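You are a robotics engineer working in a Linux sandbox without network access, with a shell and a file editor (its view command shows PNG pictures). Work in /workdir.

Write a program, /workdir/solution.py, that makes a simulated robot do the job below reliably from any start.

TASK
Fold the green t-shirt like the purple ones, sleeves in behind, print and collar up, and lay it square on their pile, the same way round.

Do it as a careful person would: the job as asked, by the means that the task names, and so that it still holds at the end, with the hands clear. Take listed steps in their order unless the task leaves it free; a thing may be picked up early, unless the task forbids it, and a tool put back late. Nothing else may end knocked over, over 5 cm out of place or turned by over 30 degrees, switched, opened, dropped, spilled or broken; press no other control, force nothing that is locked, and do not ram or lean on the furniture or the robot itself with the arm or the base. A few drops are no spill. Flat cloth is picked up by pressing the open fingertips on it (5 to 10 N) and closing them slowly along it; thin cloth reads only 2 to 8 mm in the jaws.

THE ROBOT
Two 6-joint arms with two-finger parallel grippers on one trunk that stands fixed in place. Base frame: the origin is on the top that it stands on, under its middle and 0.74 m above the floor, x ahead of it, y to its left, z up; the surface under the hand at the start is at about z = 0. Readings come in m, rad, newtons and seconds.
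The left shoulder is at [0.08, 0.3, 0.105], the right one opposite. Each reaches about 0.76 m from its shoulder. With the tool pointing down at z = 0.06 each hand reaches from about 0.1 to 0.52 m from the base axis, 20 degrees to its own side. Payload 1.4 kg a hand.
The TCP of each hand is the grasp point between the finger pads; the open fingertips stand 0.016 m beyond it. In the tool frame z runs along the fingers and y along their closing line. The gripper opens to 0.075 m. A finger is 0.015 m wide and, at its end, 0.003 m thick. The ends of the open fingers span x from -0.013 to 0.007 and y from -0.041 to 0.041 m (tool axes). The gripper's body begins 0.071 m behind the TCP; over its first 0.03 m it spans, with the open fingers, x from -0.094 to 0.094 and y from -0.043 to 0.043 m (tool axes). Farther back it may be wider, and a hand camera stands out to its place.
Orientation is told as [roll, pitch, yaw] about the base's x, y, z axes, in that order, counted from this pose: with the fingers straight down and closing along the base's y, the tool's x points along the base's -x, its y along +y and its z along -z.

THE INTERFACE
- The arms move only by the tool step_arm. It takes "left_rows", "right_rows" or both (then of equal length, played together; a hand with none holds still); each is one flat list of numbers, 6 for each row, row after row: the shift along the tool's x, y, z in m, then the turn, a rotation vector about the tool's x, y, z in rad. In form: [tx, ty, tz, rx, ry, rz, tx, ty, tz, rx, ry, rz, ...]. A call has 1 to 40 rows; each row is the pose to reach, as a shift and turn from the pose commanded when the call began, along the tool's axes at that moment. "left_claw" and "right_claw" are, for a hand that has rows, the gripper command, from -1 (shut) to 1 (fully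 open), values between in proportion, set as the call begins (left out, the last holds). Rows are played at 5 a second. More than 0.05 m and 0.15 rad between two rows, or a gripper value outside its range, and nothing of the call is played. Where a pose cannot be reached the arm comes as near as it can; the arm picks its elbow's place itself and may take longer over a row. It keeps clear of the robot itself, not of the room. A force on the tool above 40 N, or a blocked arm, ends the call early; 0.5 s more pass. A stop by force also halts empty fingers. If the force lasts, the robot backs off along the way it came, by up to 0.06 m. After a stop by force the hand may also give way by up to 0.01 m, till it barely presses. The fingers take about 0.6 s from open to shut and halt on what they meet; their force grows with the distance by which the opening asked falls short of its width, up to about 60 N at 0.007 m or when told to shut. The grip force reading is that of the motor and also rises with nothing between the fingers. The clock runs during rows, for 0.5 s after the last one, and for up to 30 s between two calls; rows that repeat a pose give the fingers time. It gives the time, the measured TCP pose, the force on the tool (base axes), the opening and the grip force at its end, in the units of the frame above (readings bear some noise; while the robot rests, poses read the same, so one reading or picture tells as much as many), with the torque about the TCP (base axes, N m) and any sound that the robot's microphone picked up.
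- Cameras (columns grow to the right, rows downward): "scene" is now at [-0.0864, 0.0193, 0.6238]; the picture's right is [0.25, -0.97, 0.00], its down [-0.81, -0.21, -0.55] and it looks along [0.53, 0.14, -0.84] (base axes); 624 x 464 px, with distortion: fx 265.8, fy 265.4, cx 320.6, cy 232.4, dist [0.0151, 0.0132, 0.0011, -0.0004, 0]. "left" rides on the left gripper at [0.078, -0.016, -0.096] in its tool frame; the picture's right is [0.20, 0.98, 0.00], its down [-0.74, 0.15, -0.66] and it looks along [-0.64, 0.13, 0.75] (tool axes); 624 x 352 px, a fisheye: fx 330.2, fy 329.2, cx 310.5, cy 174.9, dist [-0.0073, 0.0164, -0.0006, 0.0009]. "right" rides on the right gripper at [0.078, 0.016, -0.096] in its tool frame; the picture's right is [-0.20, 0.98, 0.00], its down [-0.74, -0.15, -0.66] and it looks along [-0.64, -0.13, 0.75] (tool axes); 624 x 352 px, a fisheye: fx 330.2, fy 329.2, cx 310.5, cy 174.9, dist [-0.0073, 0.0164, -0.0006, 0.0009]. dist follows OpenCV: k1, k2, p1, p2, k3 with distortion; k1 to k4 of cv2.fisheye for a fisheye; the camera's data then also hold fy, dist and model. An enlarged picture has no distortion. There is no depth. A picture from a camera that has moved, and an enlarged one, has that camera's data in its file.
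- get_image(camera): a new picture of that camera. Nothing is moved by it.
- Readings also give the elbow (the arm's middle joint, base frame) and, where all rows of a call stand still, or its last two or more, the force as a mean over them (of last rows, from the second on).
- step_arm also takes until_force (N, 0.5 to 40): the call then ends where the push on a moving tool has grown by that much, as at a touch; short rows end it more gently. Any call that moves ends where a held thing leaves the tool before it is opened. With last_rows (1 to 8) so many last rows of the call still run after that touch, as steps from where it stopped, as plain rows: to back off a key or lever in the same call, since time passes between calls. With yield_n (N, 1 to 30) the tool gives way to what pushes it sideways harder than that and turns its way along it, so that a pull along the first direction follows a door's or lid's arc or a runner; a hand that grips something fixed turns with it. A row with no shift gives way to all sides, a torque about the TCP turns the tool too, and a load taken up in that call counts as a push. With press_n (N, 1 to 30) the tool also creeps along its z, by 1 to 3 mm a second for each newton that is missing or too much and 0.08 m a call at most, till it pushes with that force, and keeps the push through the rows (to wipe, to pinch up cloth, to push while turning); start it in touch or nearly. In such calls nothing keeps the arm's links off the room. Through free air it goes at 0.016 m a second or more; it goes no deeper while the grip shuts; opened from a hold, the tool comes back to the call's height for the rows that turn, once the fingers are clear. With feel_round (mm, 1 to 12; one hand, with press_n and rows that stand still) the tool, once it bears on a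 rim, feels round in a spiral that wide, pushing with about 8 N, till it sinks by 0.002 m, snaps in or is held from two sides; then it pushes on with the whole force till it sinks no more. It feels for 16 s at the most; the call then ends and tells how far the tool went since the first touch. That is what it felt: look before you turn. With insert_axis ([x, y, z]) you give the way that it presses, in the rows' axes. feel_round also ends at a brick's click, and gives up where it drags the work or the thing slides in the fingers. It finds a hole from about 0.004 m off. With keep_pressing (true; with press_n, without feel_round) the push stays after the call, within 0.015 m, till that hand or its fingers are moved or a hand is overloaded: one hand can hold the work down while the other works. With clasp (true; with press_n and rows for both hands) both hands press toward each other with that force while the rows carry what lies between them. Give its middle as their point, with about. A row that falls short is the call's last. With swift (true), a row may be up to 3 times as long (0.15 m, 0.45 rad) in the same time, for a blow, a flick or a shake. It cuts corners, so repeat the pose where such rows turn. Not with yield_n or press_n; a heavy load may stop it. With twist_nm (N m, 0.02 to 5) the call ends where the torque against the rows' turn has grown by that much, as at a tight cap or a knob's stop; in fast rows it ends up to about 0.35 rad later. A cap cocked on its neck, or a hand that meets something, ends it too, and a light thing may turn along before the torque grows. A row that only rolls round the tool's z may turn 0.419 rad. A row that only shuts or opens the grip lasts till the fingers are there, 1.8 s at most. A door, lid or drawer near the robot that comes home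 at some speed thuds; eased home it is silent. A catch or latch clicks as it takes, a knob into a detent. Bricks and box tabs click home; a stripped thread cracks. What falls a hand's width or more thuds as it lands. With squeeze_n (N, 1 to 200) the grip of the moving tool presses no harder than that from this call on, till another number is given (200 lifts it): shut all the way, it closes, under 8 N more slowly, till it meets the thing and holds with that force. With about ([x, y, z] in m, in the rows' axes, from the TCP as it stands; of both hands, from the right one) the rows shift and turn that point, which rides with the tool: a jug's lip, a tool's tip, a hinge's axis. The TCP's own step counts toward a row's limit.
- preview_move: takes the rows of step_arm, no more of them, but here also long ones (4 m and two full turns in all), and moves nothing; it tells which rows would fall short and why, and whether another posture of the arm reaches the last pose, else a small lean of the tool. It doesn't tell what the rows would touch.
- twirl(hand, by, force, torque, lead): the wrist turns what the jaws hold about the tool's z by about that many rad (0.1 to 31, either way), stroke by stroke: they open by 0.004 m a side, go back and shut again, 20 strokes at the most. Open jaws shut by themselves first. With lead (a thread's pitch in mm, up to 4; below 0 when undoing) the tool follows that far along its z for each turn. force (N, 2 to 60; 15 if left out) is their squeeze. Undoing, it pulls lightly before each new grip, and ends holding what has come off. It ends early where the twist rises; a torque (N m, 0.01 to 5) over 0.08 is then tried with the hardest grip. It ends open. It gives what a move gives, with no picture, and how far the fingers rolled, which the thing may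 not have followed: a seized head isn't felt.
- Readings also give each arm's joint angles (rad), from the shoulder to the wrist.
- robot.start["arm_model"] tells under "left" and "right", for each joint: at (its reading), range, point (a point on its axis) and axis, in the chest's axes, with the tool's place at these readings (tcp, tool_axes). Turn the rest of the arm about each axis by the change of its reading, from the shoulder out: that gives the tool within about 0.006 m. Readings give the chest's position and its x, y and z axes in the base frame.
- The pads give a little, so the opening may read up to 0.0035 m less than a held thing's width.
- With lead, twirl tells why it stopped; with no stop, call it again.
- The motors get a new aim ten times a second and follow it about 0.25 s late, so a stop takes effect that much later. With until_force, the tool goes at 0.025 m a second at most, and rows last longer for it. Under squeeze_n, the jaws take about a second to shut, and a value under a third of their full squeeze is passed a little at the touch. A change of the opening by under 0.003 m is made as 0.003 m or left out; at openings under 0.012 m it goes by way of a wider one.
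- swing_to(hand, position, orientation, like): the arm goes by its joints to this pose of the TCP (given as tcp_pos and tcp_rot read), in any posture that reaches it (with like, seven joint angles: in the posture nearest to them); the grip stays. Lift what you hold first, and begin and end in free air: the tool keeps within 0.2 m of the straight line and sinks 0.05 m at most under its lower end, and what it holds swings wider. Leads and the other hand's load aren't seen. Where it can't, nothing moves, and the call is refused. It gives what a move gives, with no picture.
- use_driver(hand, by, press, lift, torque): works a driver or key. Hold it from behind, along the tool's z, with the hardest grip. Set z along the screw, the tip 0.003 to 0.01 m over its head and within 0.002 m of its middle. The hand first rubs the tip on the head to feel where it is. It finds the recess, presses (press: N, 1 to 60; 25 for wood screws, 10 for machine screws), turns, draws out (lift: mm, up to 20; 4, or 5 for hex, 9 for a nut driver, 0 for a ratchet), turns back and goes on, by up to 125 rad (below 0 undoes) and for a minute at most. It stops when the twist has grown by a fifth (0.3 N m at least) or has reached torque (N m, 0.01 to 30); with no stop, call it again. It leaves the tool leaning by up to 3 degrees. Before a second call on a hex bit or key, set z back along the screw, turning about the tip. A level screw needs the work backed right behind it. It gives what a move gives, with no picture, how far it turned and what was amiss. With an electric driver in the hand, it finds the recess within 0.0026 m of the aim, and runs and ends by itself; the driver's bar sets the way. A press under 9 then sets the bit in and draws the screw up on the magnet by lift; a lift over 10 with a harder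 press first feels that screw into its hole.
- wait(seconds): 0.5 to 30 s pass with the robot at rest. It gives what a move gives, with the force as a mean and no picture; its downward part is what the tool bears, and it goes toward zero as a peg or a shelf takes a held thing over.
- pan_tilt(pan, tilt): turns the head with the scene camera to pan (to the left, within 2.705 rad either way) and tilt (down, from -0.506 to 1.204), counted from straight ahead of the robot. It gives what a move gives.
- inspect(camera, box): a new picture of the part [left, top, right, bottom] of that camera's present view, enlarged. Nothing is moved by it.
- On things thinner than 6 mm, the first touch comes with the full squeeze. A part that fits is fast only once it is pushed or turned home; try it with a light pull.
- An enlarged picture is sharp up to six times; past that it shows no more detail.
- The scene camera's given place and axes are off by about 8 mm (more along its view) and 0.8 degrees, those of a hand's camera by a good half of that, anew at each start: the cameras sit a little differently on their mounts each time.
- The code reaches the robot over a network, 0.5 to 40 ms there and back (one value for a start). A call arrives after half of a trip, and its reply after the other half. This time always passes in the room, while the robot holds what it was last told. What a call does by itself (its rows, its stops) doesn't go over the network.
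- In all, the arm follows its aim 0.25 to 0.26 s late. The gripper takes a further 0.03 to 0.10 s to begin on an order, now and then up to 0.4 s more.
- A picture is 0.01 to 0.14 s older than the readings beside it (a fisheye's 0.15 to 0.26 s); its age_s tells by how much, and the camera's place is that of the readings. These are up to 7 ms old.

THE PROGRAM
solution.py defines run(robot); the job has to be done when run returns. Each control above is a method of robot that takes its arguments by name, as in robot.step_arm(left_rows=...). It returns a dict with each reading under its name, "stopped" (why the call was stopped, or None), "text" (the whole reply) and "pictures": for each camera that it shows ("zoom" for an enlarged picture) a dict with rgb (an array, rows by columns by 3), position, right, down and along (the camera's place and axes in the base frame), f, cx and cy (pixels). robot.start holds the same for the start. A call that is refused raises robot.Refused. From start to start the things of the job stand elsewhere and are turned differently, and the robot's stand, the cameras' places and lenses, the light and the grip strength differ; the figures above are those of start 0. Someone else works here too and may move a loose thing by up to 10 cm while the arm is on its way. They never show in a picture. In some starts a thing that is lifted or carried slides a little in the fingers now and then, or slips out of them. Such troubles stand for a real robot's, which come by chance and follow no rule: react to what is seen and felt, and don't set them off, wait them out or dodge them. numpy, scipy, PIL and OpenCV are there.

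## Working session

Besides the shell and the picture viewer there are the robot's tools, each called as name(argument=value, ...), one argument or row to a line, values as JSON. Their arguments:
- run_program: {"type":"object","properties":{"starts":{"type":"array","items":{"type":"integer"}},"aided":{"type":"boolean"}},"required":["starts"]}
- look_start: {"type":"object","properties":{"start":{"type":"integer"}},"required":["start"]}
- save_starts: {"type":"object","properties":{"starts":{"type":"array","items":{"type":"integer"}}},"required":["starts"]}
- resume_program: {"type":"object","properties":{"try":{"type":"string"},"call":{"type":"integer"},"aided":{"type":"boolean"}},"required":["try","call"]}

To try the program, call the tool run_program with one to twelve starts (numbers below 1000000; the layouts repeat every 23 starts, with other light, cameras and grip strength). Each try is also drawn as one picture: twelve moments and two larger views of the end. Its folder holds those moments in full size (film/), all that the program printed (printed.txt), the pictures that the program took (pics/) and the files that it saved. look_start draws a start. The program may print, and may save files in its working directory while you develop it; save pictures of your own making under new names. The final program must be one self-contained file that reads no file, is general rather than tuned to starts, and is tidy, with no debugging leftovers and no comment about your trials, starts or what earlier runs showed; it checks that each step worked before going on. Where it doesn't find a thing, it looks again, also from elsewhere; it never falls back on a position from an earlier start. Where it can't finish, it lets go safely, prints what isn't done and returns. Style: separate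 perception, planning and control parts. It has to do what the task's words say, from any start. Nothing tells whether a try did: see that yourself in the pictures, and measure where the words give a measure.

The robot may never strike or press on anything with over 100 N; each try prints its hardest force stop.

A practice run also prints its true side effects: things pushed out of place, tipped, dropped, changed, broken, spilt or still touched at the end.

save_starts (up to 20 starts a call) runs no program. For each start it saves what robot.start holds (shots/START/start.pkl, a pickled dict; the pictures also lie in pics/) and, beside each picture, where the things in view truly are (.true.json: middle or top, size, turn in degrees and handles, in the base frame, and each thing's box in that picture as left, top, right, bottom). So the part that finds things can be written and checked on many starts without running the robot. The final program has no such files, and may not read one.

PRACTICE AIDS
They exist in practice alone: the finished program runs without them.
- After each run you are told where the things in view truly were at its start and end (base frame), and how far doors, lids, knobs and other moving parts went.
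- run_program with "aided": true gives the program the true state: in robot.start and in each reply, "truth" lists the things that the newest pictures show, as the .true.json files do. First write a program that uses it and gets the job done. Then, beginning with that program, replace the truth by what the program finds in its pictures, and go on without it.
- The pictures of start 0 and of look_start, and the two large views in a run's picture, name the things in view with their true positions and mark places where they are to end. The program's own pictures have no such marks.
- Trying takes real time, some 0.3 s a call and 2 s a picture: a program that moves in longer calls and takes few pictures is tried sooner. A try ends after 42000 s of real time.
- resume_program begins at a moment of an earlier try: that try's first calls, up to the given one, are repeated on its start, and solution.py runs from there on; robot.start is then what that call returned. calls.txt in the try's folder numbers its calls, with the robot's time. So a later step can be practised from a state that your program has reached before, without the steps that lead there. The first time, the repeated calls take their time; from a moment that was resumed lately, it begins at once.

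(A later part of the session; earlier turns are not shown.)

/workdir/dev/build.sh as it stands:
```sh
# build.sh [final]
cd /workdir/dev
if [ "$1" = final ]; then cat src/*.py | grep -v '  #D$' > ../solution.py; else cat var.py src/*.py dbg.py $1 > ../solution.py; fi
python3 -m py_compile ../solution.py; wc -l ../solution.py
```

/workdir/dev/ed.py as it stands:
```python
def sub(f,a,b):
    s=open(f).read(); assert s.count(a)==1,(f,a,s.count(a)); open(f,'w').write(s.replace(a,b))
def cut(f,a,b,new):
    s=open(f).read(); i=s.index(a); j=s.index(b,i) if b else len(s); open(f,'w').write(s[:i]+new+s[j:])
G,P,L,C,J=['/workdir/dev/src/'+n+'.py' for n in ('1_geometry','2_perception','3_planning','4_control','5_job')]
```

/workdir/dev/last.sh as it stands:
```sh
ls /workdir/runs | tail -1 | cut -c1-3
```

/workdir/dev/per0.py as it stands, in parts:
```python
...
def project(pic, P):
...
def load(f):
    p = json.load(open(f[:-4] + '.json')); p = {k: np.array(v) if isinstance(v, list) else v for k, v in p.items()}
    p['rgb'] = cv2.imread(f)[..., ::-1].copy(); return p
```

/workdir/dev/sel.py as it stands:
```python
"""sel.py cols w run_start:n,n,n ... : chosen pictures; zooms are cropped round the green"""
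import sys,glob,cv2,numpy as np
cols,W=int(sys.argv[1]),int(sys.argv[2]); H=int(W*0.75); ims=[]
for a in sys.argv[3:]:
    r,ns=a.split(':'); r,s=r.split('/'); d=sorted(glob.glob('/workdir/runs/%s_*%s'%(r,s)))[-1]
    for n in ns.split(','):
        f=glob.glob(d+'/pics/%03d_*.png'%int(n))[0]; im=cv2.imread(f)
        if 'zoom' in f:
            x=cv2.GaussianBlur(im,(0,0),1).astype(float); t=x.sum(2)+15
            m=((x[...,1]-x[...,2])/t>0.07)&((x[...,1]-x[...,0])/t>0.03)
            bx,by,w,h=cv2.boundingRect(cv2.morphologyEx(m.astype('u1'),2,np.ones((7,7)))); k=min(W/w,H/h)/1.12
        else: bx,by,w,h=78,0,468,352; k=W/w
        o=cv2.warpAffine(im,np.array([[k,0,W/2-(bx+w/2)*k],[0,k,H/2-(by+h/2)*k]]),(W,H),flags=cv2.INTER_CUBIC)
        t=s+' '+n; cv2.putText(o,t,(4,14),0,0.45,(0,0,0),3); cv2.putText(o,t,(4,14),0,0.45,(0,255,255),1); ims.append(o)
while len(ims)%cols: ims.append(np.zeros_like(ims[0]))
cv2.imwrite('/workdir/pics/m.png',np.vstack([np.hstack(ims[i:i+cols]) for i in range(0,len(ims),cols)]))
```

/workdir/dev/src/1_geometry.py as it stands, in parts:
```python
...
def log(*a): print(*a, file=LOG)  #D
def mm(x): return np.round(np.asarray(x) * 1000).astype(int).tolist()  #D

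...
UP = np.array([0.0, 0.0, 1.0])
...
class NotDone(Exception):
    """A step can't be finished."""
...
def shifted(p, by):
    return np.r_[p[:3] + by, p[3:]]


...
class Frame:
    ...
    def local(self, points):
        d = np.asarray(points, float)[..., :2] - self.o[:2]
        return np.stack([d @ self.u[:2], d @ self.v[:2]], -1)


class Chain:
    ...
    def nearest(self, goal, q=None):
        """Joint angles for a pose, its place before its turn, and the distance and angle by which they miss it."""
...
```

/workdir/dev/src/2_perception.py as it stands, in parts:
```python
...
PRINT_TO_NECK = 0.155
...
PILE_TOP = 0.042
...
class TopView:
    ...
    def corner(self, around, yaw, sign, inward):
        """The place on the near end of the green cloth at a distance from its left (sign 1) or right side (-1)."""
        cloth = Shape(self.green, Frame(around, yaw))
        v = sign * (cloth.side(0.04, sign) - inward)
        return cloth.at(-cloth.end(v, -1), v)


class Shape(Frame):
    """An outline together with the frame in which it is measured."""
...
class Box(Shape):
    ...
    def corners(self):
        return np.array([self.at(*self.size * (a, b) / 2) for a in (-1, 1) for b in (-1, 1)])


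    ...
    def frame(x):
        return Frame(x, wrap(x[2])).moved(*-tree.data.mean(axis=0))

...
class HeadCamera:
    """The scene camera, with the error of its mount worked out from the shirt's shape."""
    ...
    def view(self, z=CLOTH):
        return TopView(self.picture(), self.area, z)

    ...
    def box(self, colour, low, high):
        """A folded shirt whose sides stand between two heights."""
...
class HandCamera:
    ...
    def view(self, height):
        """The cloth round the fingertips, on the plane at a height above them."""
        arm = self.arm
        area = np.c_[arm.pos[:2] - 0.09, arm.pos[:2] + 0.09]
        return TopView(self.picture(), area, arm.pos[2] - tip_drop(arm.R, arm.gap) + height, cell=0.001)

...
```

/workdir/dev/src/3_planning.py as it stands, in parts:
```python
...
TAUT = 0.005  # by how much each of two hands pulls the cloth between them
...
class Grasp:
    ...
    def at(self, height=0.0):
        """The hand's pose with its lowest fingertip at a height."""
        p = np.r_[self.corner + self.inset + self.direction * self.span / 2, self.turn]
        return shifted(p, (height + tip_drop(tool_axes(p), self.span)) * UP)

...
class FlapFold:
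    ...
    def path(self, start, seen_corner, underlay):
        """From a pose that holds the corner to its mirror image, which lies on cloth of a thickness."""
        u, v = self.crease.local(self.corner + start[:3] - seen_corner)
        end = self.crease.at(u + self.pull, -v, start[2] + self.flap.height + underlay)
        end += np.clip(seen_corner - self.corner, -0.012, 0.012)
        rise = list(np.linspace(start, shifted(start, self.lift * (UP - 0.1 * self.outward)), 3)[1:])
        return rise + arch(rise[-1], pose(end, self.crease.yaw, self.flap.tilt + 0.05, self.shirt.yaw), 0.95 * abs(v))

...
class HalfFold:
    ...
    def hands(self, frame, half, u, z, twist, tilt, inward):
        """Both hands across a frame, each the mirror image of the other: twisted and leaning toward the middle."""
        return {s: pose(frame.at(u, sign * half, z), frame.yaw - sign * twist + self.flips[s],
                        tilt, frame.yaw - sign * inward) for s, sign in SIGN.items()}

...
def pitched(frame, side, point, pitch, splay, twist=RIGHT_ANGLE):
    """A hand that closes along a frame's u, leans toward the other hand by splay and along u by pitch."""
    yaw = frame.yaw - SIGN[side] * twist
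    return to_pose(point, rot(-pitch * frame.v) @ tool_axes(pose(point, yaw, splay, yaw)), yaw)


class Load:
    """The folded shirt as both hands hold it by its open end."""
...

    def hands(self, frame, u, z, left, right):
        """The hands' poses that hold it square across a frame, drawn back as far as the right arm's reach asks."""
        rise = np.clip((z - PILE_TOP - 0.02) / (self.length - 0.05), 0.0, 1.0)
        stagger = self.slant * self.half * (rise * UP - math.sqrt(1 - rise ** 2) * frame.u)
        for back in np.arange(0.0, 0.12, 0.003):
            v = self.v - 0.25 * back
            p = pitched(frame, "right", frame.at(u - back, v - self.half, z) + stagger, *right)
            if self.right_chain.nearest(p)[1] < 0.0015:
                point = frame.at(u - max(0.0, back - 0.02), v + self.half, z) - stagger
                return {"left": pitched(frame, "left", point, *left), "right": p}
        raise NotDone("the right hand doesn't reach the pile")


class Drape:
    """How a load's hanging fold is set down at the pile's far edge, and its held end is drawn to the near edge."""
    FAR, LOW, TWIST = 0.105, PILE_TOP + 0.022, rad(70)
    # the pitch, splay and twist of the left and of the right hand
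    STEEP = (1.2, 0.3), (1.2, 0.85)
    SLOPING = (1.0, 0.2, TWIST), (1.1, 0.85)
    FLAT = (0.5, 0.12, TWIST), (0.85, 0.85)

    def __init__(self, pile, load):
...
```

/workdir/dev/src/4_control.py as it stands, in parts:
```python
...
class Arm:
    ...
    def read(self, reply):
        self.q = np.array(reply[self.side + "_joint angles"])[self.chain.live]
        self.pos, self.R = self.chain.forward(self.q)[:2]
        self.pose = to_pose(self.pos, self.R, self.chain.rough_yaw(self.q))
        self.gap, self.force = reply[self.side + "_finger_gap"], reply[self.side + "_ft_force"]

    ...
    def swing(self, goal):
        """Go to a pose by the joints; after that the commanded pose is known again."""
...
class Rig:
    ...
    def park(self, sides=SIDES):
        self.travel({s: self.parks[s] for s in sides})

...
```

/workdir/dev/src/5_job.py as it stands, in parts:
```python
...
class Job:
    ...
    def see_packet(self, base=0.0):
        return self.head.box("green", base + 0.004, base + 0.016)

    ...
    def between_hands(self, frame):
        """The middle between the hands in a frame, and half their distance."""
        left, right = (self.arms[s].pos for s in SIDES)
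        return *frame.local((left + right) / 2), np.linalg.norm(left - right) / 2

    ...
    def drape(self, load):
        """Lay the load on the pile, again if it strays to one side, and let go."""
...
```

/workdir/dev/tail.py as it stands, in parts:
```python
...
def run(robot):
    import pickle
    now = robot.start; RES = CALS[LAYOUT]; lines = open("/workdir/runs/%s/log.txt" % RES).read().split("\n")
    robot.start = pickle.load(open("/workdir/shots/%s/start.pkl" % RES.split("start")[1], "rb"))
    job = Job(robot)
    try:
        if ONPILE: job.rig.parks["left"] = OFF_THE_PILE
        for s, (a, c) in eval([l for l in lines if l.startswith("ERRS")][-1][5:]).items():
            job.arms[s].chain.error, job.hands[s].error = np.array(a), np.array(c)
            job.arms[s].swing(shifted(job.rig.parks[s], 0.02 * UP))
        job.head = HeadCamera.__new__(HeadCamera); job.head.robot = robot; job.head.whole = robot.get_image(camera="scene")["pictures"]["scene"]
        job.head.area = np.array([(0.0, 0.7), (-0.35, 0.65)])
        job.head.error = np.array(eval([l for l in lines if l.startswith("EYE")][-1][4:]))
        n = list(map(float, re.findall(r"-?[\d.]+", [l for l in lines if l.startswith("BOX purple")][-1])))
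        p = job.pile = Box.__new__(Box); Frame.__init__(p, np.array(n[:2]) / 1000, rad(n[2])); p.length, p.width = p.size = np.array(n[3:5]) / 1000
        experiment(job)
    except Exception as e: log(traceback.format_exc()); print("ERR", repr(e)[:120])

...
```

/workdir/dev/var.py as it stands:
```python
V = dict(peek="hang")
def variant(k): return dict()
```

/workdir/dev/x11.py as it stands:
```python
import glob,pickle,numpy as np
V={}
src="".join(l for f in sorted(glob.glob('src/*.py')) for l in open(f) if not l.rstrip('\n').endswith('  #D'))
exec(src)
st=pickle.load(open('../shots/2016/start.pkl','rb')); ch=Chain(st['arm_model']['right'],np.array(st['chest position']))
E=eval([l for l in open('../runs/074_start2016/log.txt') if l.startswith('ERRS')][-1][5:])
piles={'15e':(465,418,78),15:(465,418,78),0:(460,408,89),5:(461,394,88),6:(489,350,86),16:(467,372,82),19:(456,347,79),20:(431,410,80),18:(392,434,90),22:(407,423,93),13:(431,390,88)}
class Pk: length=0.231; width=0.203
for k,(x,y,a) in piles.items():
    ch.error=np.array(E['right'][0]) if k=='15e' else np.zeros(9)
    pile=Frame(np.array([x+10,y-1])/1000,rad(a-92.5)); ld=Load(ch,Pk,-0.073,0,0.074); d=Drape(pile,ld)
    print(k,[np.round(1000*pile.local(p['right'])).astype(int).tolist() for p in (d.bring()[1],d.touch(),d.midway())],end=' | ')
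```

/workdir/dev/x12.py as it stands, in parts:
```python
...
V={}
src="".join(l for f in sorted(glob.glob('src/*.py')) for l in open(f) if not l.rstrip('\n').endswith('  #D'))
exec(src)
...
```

```bash
cd /workdir/dev; python3 - <<'EOF'
from ed import *
cut(L,'    def hands(self, frame, u, z, left, right):','class Drape:','''    def hands(self, frame, u, z, left, right):
        """The hands' poses that hold it square across a frame.

        Where the right arm falls short they are drawn back and toward it, and slant so that the fold stays in line.
        """
        rise = np.clip((z - PILE_TOP - 0.02) / (self.length - 0.05), 0.0, 1.0)
        for back in np.arange(0.0, 0.1, 0.002):
            v, slant = self.v - V["aside"] * back, self.slant - V["ff"] * back
            stagger = slant * self.half * (rise * UP - math.sqrt(1 - rise ** 2) * frame.u)
            p = pitched(frame, "right", frame.at(u - back, v - self.half, z) + stagger, *right)
            if self.right_chain.nearest(p)[1] < 0.0015:
                point = frame.at(u - max(0.0, back - 0.02), v + self.half, z) - stagger
                return {"left": pitched(frame, "left", point, *left), "right": p}
        raise NotDone("the right hand doesn't reach the pile")


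''')
sub('res3.py','''            job.arms[s].swing(shifted(job.rig.parks[s], 0.02 * UP))''','''            if ONPILE == "held": job.arms[s].read(now); job.arms[s].swing(shifted(job.arms[s].pose, 0.01 * UP))
            else: job.arms[s].swing(shifted(job.rig.parks[s], 0.02 * UP))''')
EOF
cat > exp.py <<'EOF'
LAYOUT, ONPILE = 15, "held"
V.update(aside=0.7, ff=2.8)
def experiment(job):
    class Pk: length = 0.231; width = 0.203
    half = job.between_hands(job.pile)[2]; log("HALF", half)
    job.drape(Load(job.arms["right"].chain, Pk, -0.075, 0.0, half - TAUT))
    job.rig.park()
    packet = job.see_packet(PILE_TOP)
    print(mm(job.pile.local(packet.o)), "%.1f" % math.degrees(packet.yaw - job.pile.yaw), mm(packet.size), mm(packet.sticks_out), mm(job.pile.local(packet.corners()) - job.pile.local(job.pile.corners())))
EOF
cat res3.py exp.py > tail.py; bash build.sh tail.py; grep -h "^SPAN" ../runs/05[15]_*/log.txt | awk 'NR%2==0' | tr -d '\nSPAN,'
```

```text
1485 ../solution.py
 [-79 2 83] [-82 0 82] [-75 4 80] [-80 1 80] [-81 1 81] [-80 2 79] [-82 -4 80] [-83 -3 82] [-74 -3 85] [-81 -1 78] [-80 1 80] [-79 5 79]
```

resume_program(
  try="073_start2016",
  call=190,
)

```text
start 2016: the program ran to its end; ended at 259 s after 12 calls; force stops 0; side effects: none; picture: runs/081_start2016/film.png
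truly, at the start (base frame, m): green t-shirt middle [0.317, 0.042, 0.002], its own corners (two of the hem, then the upper outer ends) [[0.59, 0.204, 0.002], [0.562, -0.16, 0.003], [0.169, -0.222, 0.003], [0.211, 0.326, 0.003]], the middle of its top edge [0.094, 0.059, 0.002], 100% lying open; folded purple t-shirt middle [0.465, 0.418, 0.031], turned 78.0 degrees; folded purple t-shirt middle [0.458, 0.413, 0.01], turned 75.0 degrees
truly, at the end (base frame, m): green t-shirt middle [0.47, 0.418, 0.056], its own corners (two of the hem, then the upper outer ends) [[0.365, 0.422, 0.056], [0.399, 0.484, 0.058], [0.45, 0.382, 0.067], [0.508, 0.388, 0.048]], the middle of its top edge [0.359, 0.433, 0.059], 27% lying open; folded purple t-shirt middle [0.462, 0.417, 0.031], turned 78.0 degrees; folded purple t-shirt middle [0.456, 0.412, 0.01], turned 75.0 degrees
[7, 7] -1.0 [226, 219] 9 [[9, 5], [13, 12], [1, 2], [4, 8]]
```

```bash
cd /workdir/dev; R=$(bash last.sh); python3 fin.py 2 400 "$R#-2,-1"; grep "^DRAPED\|^HALF\|^SLANT" ../runs/${R}_*/log.txt; grep " drape " ../runs/${R}_*/log.txt | sed 's/.*t=[0-9.]* //; s/F \[[^]]*\] gap [0-9.]*//g' | tr -d ',|' | tr -s ' ' | cut -c1-60 | head -4
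```

```text
HALF 0.08480824275667626
DRAPED [116, 115, 109, 203]
SLANT 65
 l [572 478 249] r [514 325 253] 
 l [578 486 202] r [520 329 203] 
 l [412 546 66] r [360 387 75] 
 l [406 546 63] r [360 388 70] 
```

View /workdir/pics/m.png

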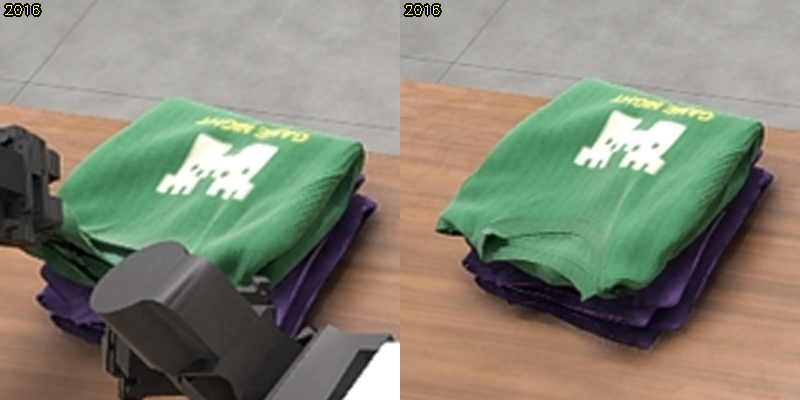

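```bash
cd /workdir/dev; sed -i 's/aside=0.7, ff=2.8/aside=0.25, ff=0.0/' exp.py; cat res3.py exp.py > tail.py; bash build.sh tail.py
```

```text
1485 ../solution.py
```

resume_program(
  try="073_start2016",
  call=190,
)

```text
start 2016: the program ran to its end; ended at 258 s after 12 calls; force stops 0; side effects: none; picture: runs/082_start2016/film.png
truly, at the start (base frame, m): green t-shirt middle [0.317, 0.042, 0.002], its own corners (two of the hem, then the upper outer ends) [[0.59, 0.204, 0.002], [0.562, -0.16, 0.003], [0.169, -0.222, 0.003], [0.211, 0.326, 0.003]], the middle of its top edge [0.094, 0.059, 0.002], 100% lying open; folded purple t-shirt middle [0.465, 0.418, 0.031], turned 78.0 degrees; folded purple t-shirt middle [0.458, 0.413, 0.01], turned 75.0 degrees
truly, at the end (base frame, m): green t-shirt middle [0.464, 0.414, 0.057], its own corners (two of the hem, then the upper outer ends) [[0.361, 0.42, 0.057], [0.397, 0.482, 0.057], [0.449, 0.381, 0.063], [0.494, 0.388, 0.047]], the middle of its top edge [0.357, 0.431, 0.059], 26% lying open; folded purple t-shirt middle [0.461, 0.417, 0.031], turned 78.0 degrees; folded purple t-shirt middle [0.454, 0.411, 0.01], turned 75.0 degrees
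[1, 4] -1.9 [221, 224] 8 [[4, 2], [12, 13], [-10, -6], [-3, 6]]
```

```bash
cd /workdir/dev; R=$(bash last.sh); grep "^DRAPED\|^SLANT" ../runs/${R}_*/log.txt; grep " drape " ../runs/${R}_*/log.txt | sed 's/.*t=[0-9.]* //; s/F \[[^]]*\] gap [0-9.]*//g' | tr -d ',|' | tr -s ' ' | cut -c1-60 | head -4
```

```text
DRAPED [108, 118, 110, 203]
SLANT 65
 l [549 488 238] r [493 334 250] 
 l [569 492 197] r [508 338 202] 
 l [412 546 67] r [360 384 71] 
 l [407 545 63] r [358 385 70] 
```

```bash
cd /workdir/dev; python3 - <<'EOF'
from ed import *
sub(L,'self.v - V["aside"] * back, self.slant - V["ff"] * back','self.v - 0.7 * back, self.slant - 2.8 * back')
EOF
python3 x11.py; echo; bash build.sh final; awk 'length>120 {print FNR": "length}' ../solution.py; grep -n " log(\|truth\|open(\|#D\|V\[" ../solution.py; md5sum ../solution.py; cp ../solution.py old/final083.py; cp -r src old/src083
```

```text
15e [[89, -90], [99, -83], [10, -79]] | 15 [[79, -97], [89, -90], [10, -79]] | 0 [[73, -101], [83, -94], [10, -79]] | 5 [[83, -94], [93, -87], [10, -79]] | 6 [[99, -83], [105, -79], [10, -79]] | 16 [[105, -79], [105, -79], [10, -79]] | 19 [[105, -79], [105, -79], [10, -79]] | 20 [[99, -83], [105, -79], [10, -79]] | 18 [[87, -92], [95, -86], [10, -79]] | 22 [[83, -94], [91, -89], [10, -79]] | 13 [[101, -82], [105, -79], [10, -79]] | 
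1374 ../solution.py
281cbbac0ff1a0fb16ee13917eb79e84  ../solution.py
```

run_program(
  starts=[3000,3001,3002,3003,3004,3005,3006,3007,3008,3009,3010,3011],
  aided=false,
)

```text
start 3000: the program ran to its end; ended at 419 s after 275 calls; force stops 0; side effects: none; picture: runs/083_start3000/film.png
truly, at the start (base frame, m): green t-shirt middle [0.361, -0.329, 0.002], its own corners (two of the hem, then the upper outer ends) [[0.568, -0.088, 0.002], [0.658, -0.442, 0.003], [0.306, -0.626, 0.003], [0.171, -0.094, 0.003]], the middle of its top edge [0.144, -0.384, 0.002], 100% lying open; folded purple t-shirt middle [0.367, 0.058, 0.031], turned 113.0 degrees; folded purple t-shirt middle [0.364, 0.05, 0.01], turned 110.0 degrees
truly, at the end (base frame, m): green t-shirt middle [0.367, 0.053, 0.053], its own corners (two of the hem, then the upper outer ends) [[0.288, -0.007, 0.05], [0.271, 0.054, 0.051], [0.343, 0.009, 0.058], [0.407, 0.028, 0.053]], the middle of its top edge [0.257, 0.013, 0.046], 28% lying open
The green shirt lies folded on the pile.

start 3001: the program ran to its end; ended at 289 s after 225 calls; force stops 0; side effects: none; picture: runs/083_start3001/film.png
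truly, at the start (base frame, m): green t-shirt middle [0.325, -0.034, 0.002], its own corners (two of the hem, then the upper outer ends) [[0.572, 0.165, 0.002], [0.597, -0.199, 0.003], [0.217, -0.317, 0.003], [0.18, 0.231, 0.003]], the middle of its top edge [0.102, -0.05, 0.002], 100% lying open; folded purple t-shirt middle [0.433, 0.299, 0.031], turned 100.0 degrees; folded purple t-shirt middle [0.428, 0.291, 0.01], turned 97.0 degrees
truly, at the end (base frame, m): green t-shirt middle [0.442, 0.291, 0.053], its own corners (two of the hem, then the upper outer ends) [[0.348, 0.247, 0.05], [0.35, 0.318, 0.049], [0.438, 0.276, 0.048], [0.495, 0.265, 0.052]], the middle of its top edge [0.328, 0.27, 0.048], 28% lying open; folded purple t-shirt middle [0.432, 0.298, 0.031], turned 100.0 degrees; folded purple t-shirt middle [0.428, 0.291, 0.01], turned 97.0 degrees
The green shirt lies folded on the pile.

start 3002: the program ran to its end; ended at 302 s after 234 calls; force stops 0; side effects: none; picture: runs/083_start3002/film.png
truly, at the start (base frame, m): green t-shirt middle [0.311, -0.006, 0.002], its own corners (two of the hem, then the upper outer ends) [[0.564, 0.186, 0.002], [0.577, -0.179, 0.003], [0.193, -0.284, 0.003], [0.174, 0.265, 0.003]], the middle of its top edge [0.087, -0.013, 0.002], 100% lying open; folded purple t-shirt middle [0.402, 0.392, 0.031], turned 112.0 degrees; folded purple t-shirt middle [0.399, 0.384, 0.01], turned 109.0 degrees
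truly, at the end (base frame, m): green t-shirt middle [0.411, 0.388, 0.053], its own corners (two of the hem, then the upper outer ends) [[0.328, 0.325, 0.053], [0.312, 0.395, 0.05], [0.419, 0.379, 0.046], [0.469, 0.356, 0.047]], the middle of its top edge [0.304, 0.35, 0.053], 28% lying open; folded purple t-shirt middle [0.402, 0.392, 0.031], turned 112.0 degrees; folded purple t-shirt middle [0.399, 0.384, 0.01], turned 109.0 degrees
The green shirt lies folded on the pile.

start 3003: the program ran to its end; ended at 299 s after 232 calls; force stops 0; side effects: none; picture: runs/083_start3003/film.png
truly, at the start (base frame, m): green t-shirt middle [0.308, 0.03, 0.002], its own corners (two of the hem, then the upper outer ends) [[0.578, 0.198, 0.002], [0.557, -0.167, 0.003], [0.166, -0.237, 0.003], [0.197, 0.311, 0.003]], the middle of its top edge [0.084, 0.043, 0.002], 100% lying open; folded purple t-shirt middle [0.431, 0.39, 0.031], turned 88.0 degrees; folded purple t-shirt middle [0.425, 0.384, 0.01], turned 86.0 degrees
truly, at the end (base frame, m): green t-shirt middle [0.444, 0.389, 0.053], its own corners (two of the hem, then the upper outer ends) [[0.346, 0.371, 0.05], [0.348, 0.439, 0.05], [0.428, 0.369, 0.046], [0.487, 0.336, 0.047]], the middle of its top edge [0.322, 0.393, 0.048], 29% lying open; folded purple t-shirt middle [0.43, 0.389, 0.031], turned 88.0 degrees; folded purple t-shirt middle [0.424, 0.383, 0.01], turned 86.0 degrees
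The green shirt lies folded on the pile.

start 3004: the program ran to its end; ended at 292 s after 246 calls; force stops 0; side effects: none; picture: runs/083_start3004/film.png
truly, at the start (base frame, m): green t-shirt middle [0.299, -0.026, 0.002], its own corners (two of the hem, then the upper outer ends) [[0.553, 0.164, 0.002], [0.564, -0.201, 0.003], [0.18, -0.304, 0.003], [0.164, 0.245, 0.003]], the middle of its top edge [0.075, -0.033, 0.002], 100% lying open; folded purple t-shirt middle [0.387, 0.357, 0.031], turned 102.0 degrees; folded purple t-shirt middle [0.383, 0.35, 0.01], turned 99.0 degrees
truly, at the end (base frame, m): green t-shirt middle [0.4, 0.353, 0.053], its own corners (two of the hem, then the upper outer ends) [[0.305, 0.303, 0.05], [0.301, 0.373, 0.048], [0.385, 0.31, 0.057], [0.447, 0.335, 0.046]], the middle of its top edge [0.284, 0.329, 0.05], 28% lying open; folded purple t-shirt middle [0.387, 0.357, 0.031], turned 102.0 degrees; folded purple t-shirt middle [0.383, 0.35, 0.01], turned 99.0 degrees
The green shirt lies folded on the pile.

start 3005: the program ran to its end; ended at 298 s after 236 calls; force stops 0; side effects: none; picture: runs/083_start3005/film.png
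truly, at the start (base frame, m): green t-shirt middle [0.317, 0.042, 0.002], its own corners (two of the hem, then the upper outer ends) [[0.59, 0.204, 0.002], [0.562, -0.16, 0.003], [0.169, -0.222, 0.003], [0.211, 0.326, 0.003]], the middle of its top edge [0.094, 0.059, 0.002], 100% lying open; folded purple t-shirt middle [0.465, 0.418, 0.031], turned 78.0 degrees; folded purple t-shirt middle [0.458, 0.413, 0.01], turned 75.0 degrees
truly, at the end (base frame, m): green t-shirt middle [0.475, 0.418, 0.055], its own corners (two of the hem, then the upper outer ends) [[0.356, 0.399, 0.051], [0.383, 0.489, 0.051], [0.472, 0.398, 0.058], [0.522, 0.385, 0.047]], the middle of its top edge [0.376, 0.441, 0.055], 28% lying open; folded purple t-shirt middle [0.465, 0.419, 0.031], turned 78.0 degrees; folded purple t-shirt middle [0.458, 0.414, 0.01], turned 75.0 degrees
The green shirt lies folded on the pile.

start 3006: the program ran to its end; ended at 285 s after 219 calls; force stops 0; side effects: none; picture: runs/083_start3006/film.png
truly, at the start (base frame, m): green t-shirt middle [0.317, 0.002, 0.002], its own corners (two of the hem, then the upper outer ends) [[0.586, 0.171, 0.002], [0.567, -0.193, 0.003], [0.176, -0.265, 0.003], [0.205, 0.283, 0.003]], the middle of its top edge [0.094, 0.014, 0.002], 100% lying open; folded purple t-shirt middle [0.467, 0.372, 0.031], turned 82.0 degrees; folded purple t-shirt middle [0.46, 0.367, 0.01], turned 80.0 degrees
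truly, at the end (base frame, m): green t-shirt middle [0.48, 0.371, 0.053], its own corners (two of the hem, then the upper outer ends) [[0.371, 0.351, 0.053], [0.397, 0.42, 0.05], [0.453, 0.354, 0.047], [0.521, 0.323, 0.055]], the middle of its top edge [0.359, 0.378, 0.048], 29% lying open; folded purple t-shirt middle [0.466, 0.372, 0.031], turned 82.0 degrees; folded purple t-shirt middle [0.459, 0.367, 0.01], turned 79.0 degrees
The green shirt lies folded on the pile.

start 3007: the program ran to its end; ended at 303 s after 229 calls; force stops 0; side effects: none; picture: runs/083_start3007/film.png
truly, at the start (base frame, m): green t-shirt middle [0.316, -0.007, 0.002], its own corners (two of the hem, then the upper outer ends) [[0.558, 0.199, 0.002], [0.592, -0.164, 0.003], [0.216, -0.292, 0.003], [0.164, 0.255, 0.003]], the middle of its top edge [0.093, -0.028, 0.002], 100% lying open; folded purple t-shirt middle [0.415, 0.347, 0.031], turned 90.0 degrees; folded purple t-shirt middle [0.409, 0.341, 0.01], turned 87.0 degrees
truly, at the end (base frame, m): green t-shirt middle [0.427, 0.35, 0.053], its own corners (two of the hem, then the upper outer ends) [[0.322, 0.324, 0.051], [0.341, 0.39, 0.053], [0.44, 0.327, 0.062], [0.455, 0.324, 0.046]], the middle of its top edge [0.307, 0.35, 0.047], 28% lying open; folded purple t-shirt middle [0.414, 0.347, 0.031], turned 90.0 degrees; folded purple t-shirt middle [0.409, 0.341, 0.01], turned 87.0 degrees
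The green shirt lies folded on the pile.

start 3008: the program ran to its end; ended at 297 s after 225 calls; force stops 0; side effects: none; picture: runs/083_start3008/film.png
truly, at the start (base frame, m): green t-shirt middle [0.31, 0.05, 0.002], its own corners (two of the hem, then the upper outer ends) [[0.587, 0.204, 0.002], [0.549, -0.159, 0.003], [0.155, -0.21, 0.003], [0.212, 0.336, 0.003]], the middle of its top edge [0.087, 0.073, 0.002], 100% lying open; folded purple t-shirt middle [0.392, 0.434, 0.031], turned 90.0 degrees; folded purple t-shirt middle [0.387, 0.427, 0.01], turned 88.0 degrees
truly, at the end (base frame, m): green t-shirt middle [0.399, 0.437, 0.053], its own corners (two of the hem, then the upper outer ends) [[0.297, 0.411, 0.05], [0.296, 0.48, 0.05], [0.386, 0.394, 0.061], [0.436, 0.423, 0.046]], the middle of its top edge [0.28, 0.426, 0.049], 27% lying open; folded purple t-shirt middle [0.392, 0.433, 0.031], turned 90.0 degrees; folded purple t-shirt middle [0.386, 0.427, 0.01], turned 88.0 degrees
The green shirt lies folded on the pile.

start 3009: the program ran to its end; ended at 292 s after 234 calls; force stops 0; side effects: none; picture: runs/083_start3009/film.png
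truly, at the start (base frame, m): green t-shirt middle [0.311, -0.022, 0.002], its own corners (two of the hem, then the upper outer ends) [[0.581, 0.146, 0.002], [0.561, -0.219, 0.003], [0.169, -0.289, 0.003], [0.199, 0.259, 0.003]], the middle of its top edge [0.088, -0.01, 0.002], 100% lying open; folded purple t-shirt middle [0.456, 0.347, 0.031], turned 79.0 degrees; folded purple t-shirt middle [0.45, 0.342, 0.01], turned 76.0 degrees
truly, at the end (base frame, m): green t-shirt middle [0.471, 0.341, 0.053], its own corners (two of the hem, then the upper outer ends) [[0.364, 0.333, 0.05], [0.378, 0.397, 0.05], [0.454, 0.315, 0.056], [0.5, 0.327, 0.046]], the middle of its top edge [0.352, 0.368, 0.048], 28% lying open; folded purple t-shirt middle [0.455, 0.346, 0.031], turned 79.0 degrees; folded purple t-shirt middle [0.449, 0.341, 0.01], turned 76.0 degrees
The green shirt lies folded on the pile.

start 3010: the program ran to its end; ended at 290 s after 226 calls; force stops 0; side effects: none; picture: runs/083_start3010/film.png
truly, at the start (base frame, m): green t-shirt middle [0.31, 0.035, 0.002], its own corners (two of the hem, then the upper outer ends) [[0.59, 0.184, 0.002], [0.545, -0.178, 0.003], [0.15, -0.221, 0.003], [0.218, 0.323, 0.003]], the middle of its top edge [0.088, 0.063, 0.002], 100% lying open; folded purple t-shirt middle [0.431, 0.41, 0.031], turned 80.0 degrees; folded purple t-shirt middle [0.424, 0.405, 0.01], turned 77.0 degrees
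truly, at the end (base frame, m): green t-shirt middle [0.434, 0.404, 0.053], its own corners (two of the hem, then the upper outer ends) [[0.33, 0.4, 0.051], [0.358, 0.479, 0.052], [0.396, 0.37, 0.06], [0.458, 0.386, 0.046]], the middle of its top edge [0.321, 0.43, 0.049], 28% lying open; folded purple t-shirt middle [0.429, 0.409, 0.031], turned 80.0 degrees; folded purple t-shirt middle [0.422, 0.404, 0.01], turned 77.0 degrees
The green shirt lies folded on the pile.

start 3011: the program ran to its end; ended at 300 s after 237 calls; force stops 0; side effects: none; picture: runs/083_start3011/film.png
truly, at the start (base frame, m): green t-shirt middle [0.302, -0.025, 0.002], its own corners (two of the hem, then the upper outer ends) [[0.56, 0.159, 0.002], [0.563, -0.206, 0.003], [0.177, -0.301, 0.003], [0.173, 0.248, 0.003]], the middle of its top edge [0.078, -0.027, 0.002], 100% lying open; folded purple t-shirt middle [0.416, 0.365, 0.031], turned 85.0 degrees; folded purple t-shirt middle [0.409, 0.36, 0.01], turned 82.0 degrees
truly, at the end (base frame, m): green t-shirt middle [0.421, 0.367, 0.052], its own corners (two of the hem, then the upper outer ends) [[0.315, 0.341, 0.051], [0.338, 0.421, 0.05], [0.393, 0.33, 0.06], [0.459, 0.337, 0.048]], the middle of its top edge [0.301, 0.372, 0.045], 28% lying open; folded purple t-shirt middle [0.415, 0.365, 0.031], turned 85.0 degrees; folded purple t-shirt middle [0.409, 0.359, 0.01], turned 82.0 degrees
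The green shirt lies folded on the pile.
```

```bash
cd /workdir/dev; R=$(bash last.sh); echo $R; python3 fin.py 4 310 $R; python3 x12.py $R
```

```text
083
3000 - => [-6 -4] -3deg [-2 12] off 16 out 11 over 19
3001 [111 -6 -13] => [2 -6] -0deg [-2 6] off 9 out 11 over 16
3002 [117 -7 -10] [116 -4 -17] => [7 -3] 1deg [0 11] off 11 out 9 over 15
3003 [121 6 -8] [122 4 0] => [5 4] -2deg [-3 15] off 14 out 10 over 15
3004 [122 -2 -8] => [6 -4] 2deg [-5 8] off 12 out 14 over 15
3005 [141 -2 -25] => [1 -4] 2deg [0 8] off 11 out 7 over 12
3006 [119 4 -7] => [10 3] 2deg [1 15] off 14 out 9 over 17
3007 [124 10 -11] [121 6 -4] [119 3 1] => [6 3] 0deg [-5 3] off 9 out 13 over 7
3008 [108 6 -13] [112 4 -10] => [2 4] 1deg [-5 -5] off 9 out 9 over 4
3009 [122 -2 -4] => [8 0] -0deg [0 6] off 9 out 7 over 11
3010 [116 -6 7] => [0 -3] -4deg [-6 7] off 15 out 10 over 15
3011 [116 15 -19] [115 3 2] => [-1 2] 0deg [0 0] off 3 out 10 over 10
```

View /workdir/pics/m.png

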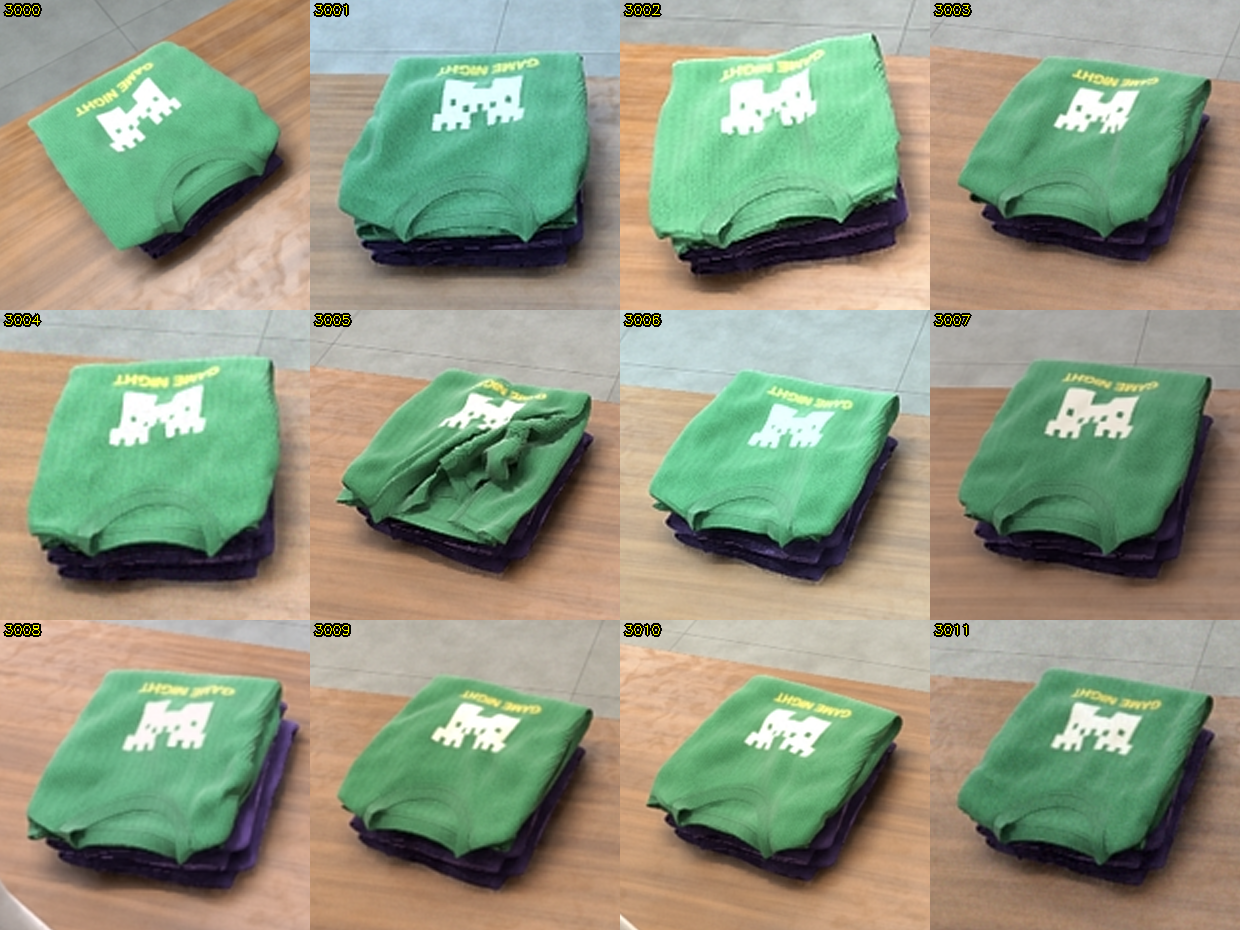

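```bash
cd /workdir/dev; N=$(ls ../runs/083_start3005/pics/*.png | sed 's#.*/##; s/.png//' | tail -15); echo $N; L=($(echo "$N" | sed 's/_.*//')); python3 sel.py 4 350 083/3005:${L[1]},${L[2]},${L[7]},${L[8]},${L[9]},${L[10]},${L[12]},${L[13]}; python3 x8.py 083
```

```text
172_zoom 177_zoom 178_zoom 189_zoom 199_zoom 200_zoom 201_zoom 202_zoom 209_right 220_left 225_zoom 226_zoom 233_zoom 240_zoom 268_zoom
083 3000 [227, 209] 5 [94, 97] 51 [49, 52, 59, 56, 56, 57, 69]
083 3001 [229, 208] 15 [95, 97] 52 [57, 51, 52, 53, 54, 62, 60]
083 3002 [233, 205] 13 [94, 95] 47 [58, 49, 45, 47, 49, 52, 62]
083 3003 [230, 209] 12 [96, 90] 54 [57, 55, 54, 54, 55, 56, 200]
083 3004 [228, 204] 14 [99, 93] 52 [59, 57, 51, 50, 55, 58, 58]
083 3005 [218, 199] 5 [92, 97] 43 [51, 48, 45, 42, 42, 43, 55]
083 3006 [223, 204] 10 [94, 90] 45 [56, 48, 46, 43, 46, 53, 54]
083 3007 [219, 198] 5 [93, 89] 56 [60, 57, 55, 55, 58, 62, 58]
083 3008 [236, 202] 24 [99, 93] 58 [70, 66, 60, 57, 59, 56, 62]
083 3009 [229, 201] 14 [92, 93] 53 [59, 52, 52, 53, 56, 64, 61]
083 3010 [238, 211] 19 [107, 93] 50 [54, 52, 49, 51, 56, 61, 55]
083 3011 [232, 205] 19 [99, 98] 48 [58, 49, 46, 49, 52, 56, 54]
```

View /workdir/pics/m.png

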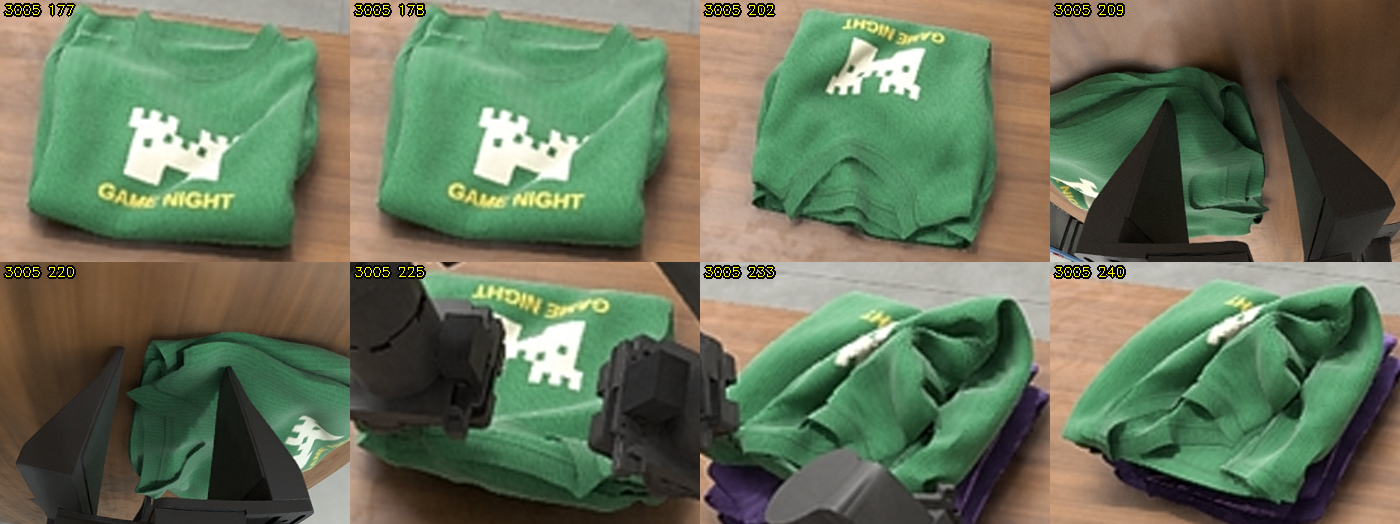

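```bash
cd /workdir/dev; cat > x13.py <<'EOF'
"""open end of the packet before it is taken, in the packet's frame, with the inner fingers' aim"""
import sys,glob,os,numpy as np,cv2,math
src="".join(l for f in sorted(glob.glob('src/*.py')) for l in open(f) if not l.rstrip('\n').endswith('  #D'))
exec(src)
from per0 import load
ims=[]; K=1.6
for a in sys.argv[1:]:
    d=glob.glob('../runs/%s_*%s'%tuple(a.split('/')))[0]
    fs=sorted(glob.glob(d+'/pics/*.png')); kinds=[os.path.basename(f)[4:-4] for f in fs]
    k=max(i for i in range(1,len(fs)-1) if kinds[i-1:i+2]==['left','zoom','zoom']); j=max(i for i in range(k) if kinds[i]=='zoom')
    H=HeadCamera.__new__(HeadCamera); H.area=np.array([[0.05,0.65],[-0.45,0.25]]); pic=load(fs[j]); H.picture=lambda:pic
    pk=H.box('green',0.004,0.016); view=H.view(0.006); cloth=Shape(view.green,pk)
    U,W=np.meshgrid(np.arange(0.075,-0.025,-0.001/K)-pk.length/2,np.arange(0.12,-0.12,-0.001/K),indexing='ij')
    px=project(pic,pk.o+U[...,None]*pk.u+W[...,None]*pk.v+0.008*UP).astype('f4')
    im=cv2.remap(pic['rgb'],px[...,0],px[...,1],cv2.INTER_CUBIC)[...,::-1].astype(float); im=np.clip(1.25*im+1.5*(im-cv2.GaussianBlur(im,(0,0),6)),0,255).astype('u1').copy()
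    bite=0.044+np.clip(pk.logo[0]-PRINT_TO_NECK+pk.length/2-0.014,0,0.012)
    for sign in (1,-1):
        side,hem=(cloth.side(u-pk.length/2,sign) for u in (0.04,0.006)); v=min(side-0.022,np.clip(hem-0.018,0.068,0.078))
        u,v=pk.local(view.corner(pk.at(-pk.length/2,sign*v),pk.yaw,sign,side-v)); y=int((0.075-u-bite-pk.length/2)*1000*K); x=(0.12-v)*1000*K
        cv2.line(im,(int(x-7*K),y),(int(x+7*K),y),(0,0,255),2)
    cv2.putText(im,a,(120,14),0,0.45,(0,255,255),1); ims.append(im)
while len(ims)%4: ims.append(ims[0]*0)
cv2.imwrite('/workdir/pics/m.png',np.vstack([np.hstack(ims[i:i+4]) for i in range(0,len(ims),4)]))
EOF
python3 x13.py 083/3005 083/3001 083/3002 083/3003 083/3004 083/3006 083/3007 083/3008 083/3010 083/3011 073/2016 073/2023; grep -c . ../runs/083_start3005/calls.txt; grep -n swing ../runs/083_start3005/calls.txt | tr '\n' ' '
```

```text
236
1:1 1.2 s swing_to 2:2 2.2 s swing_to 
```

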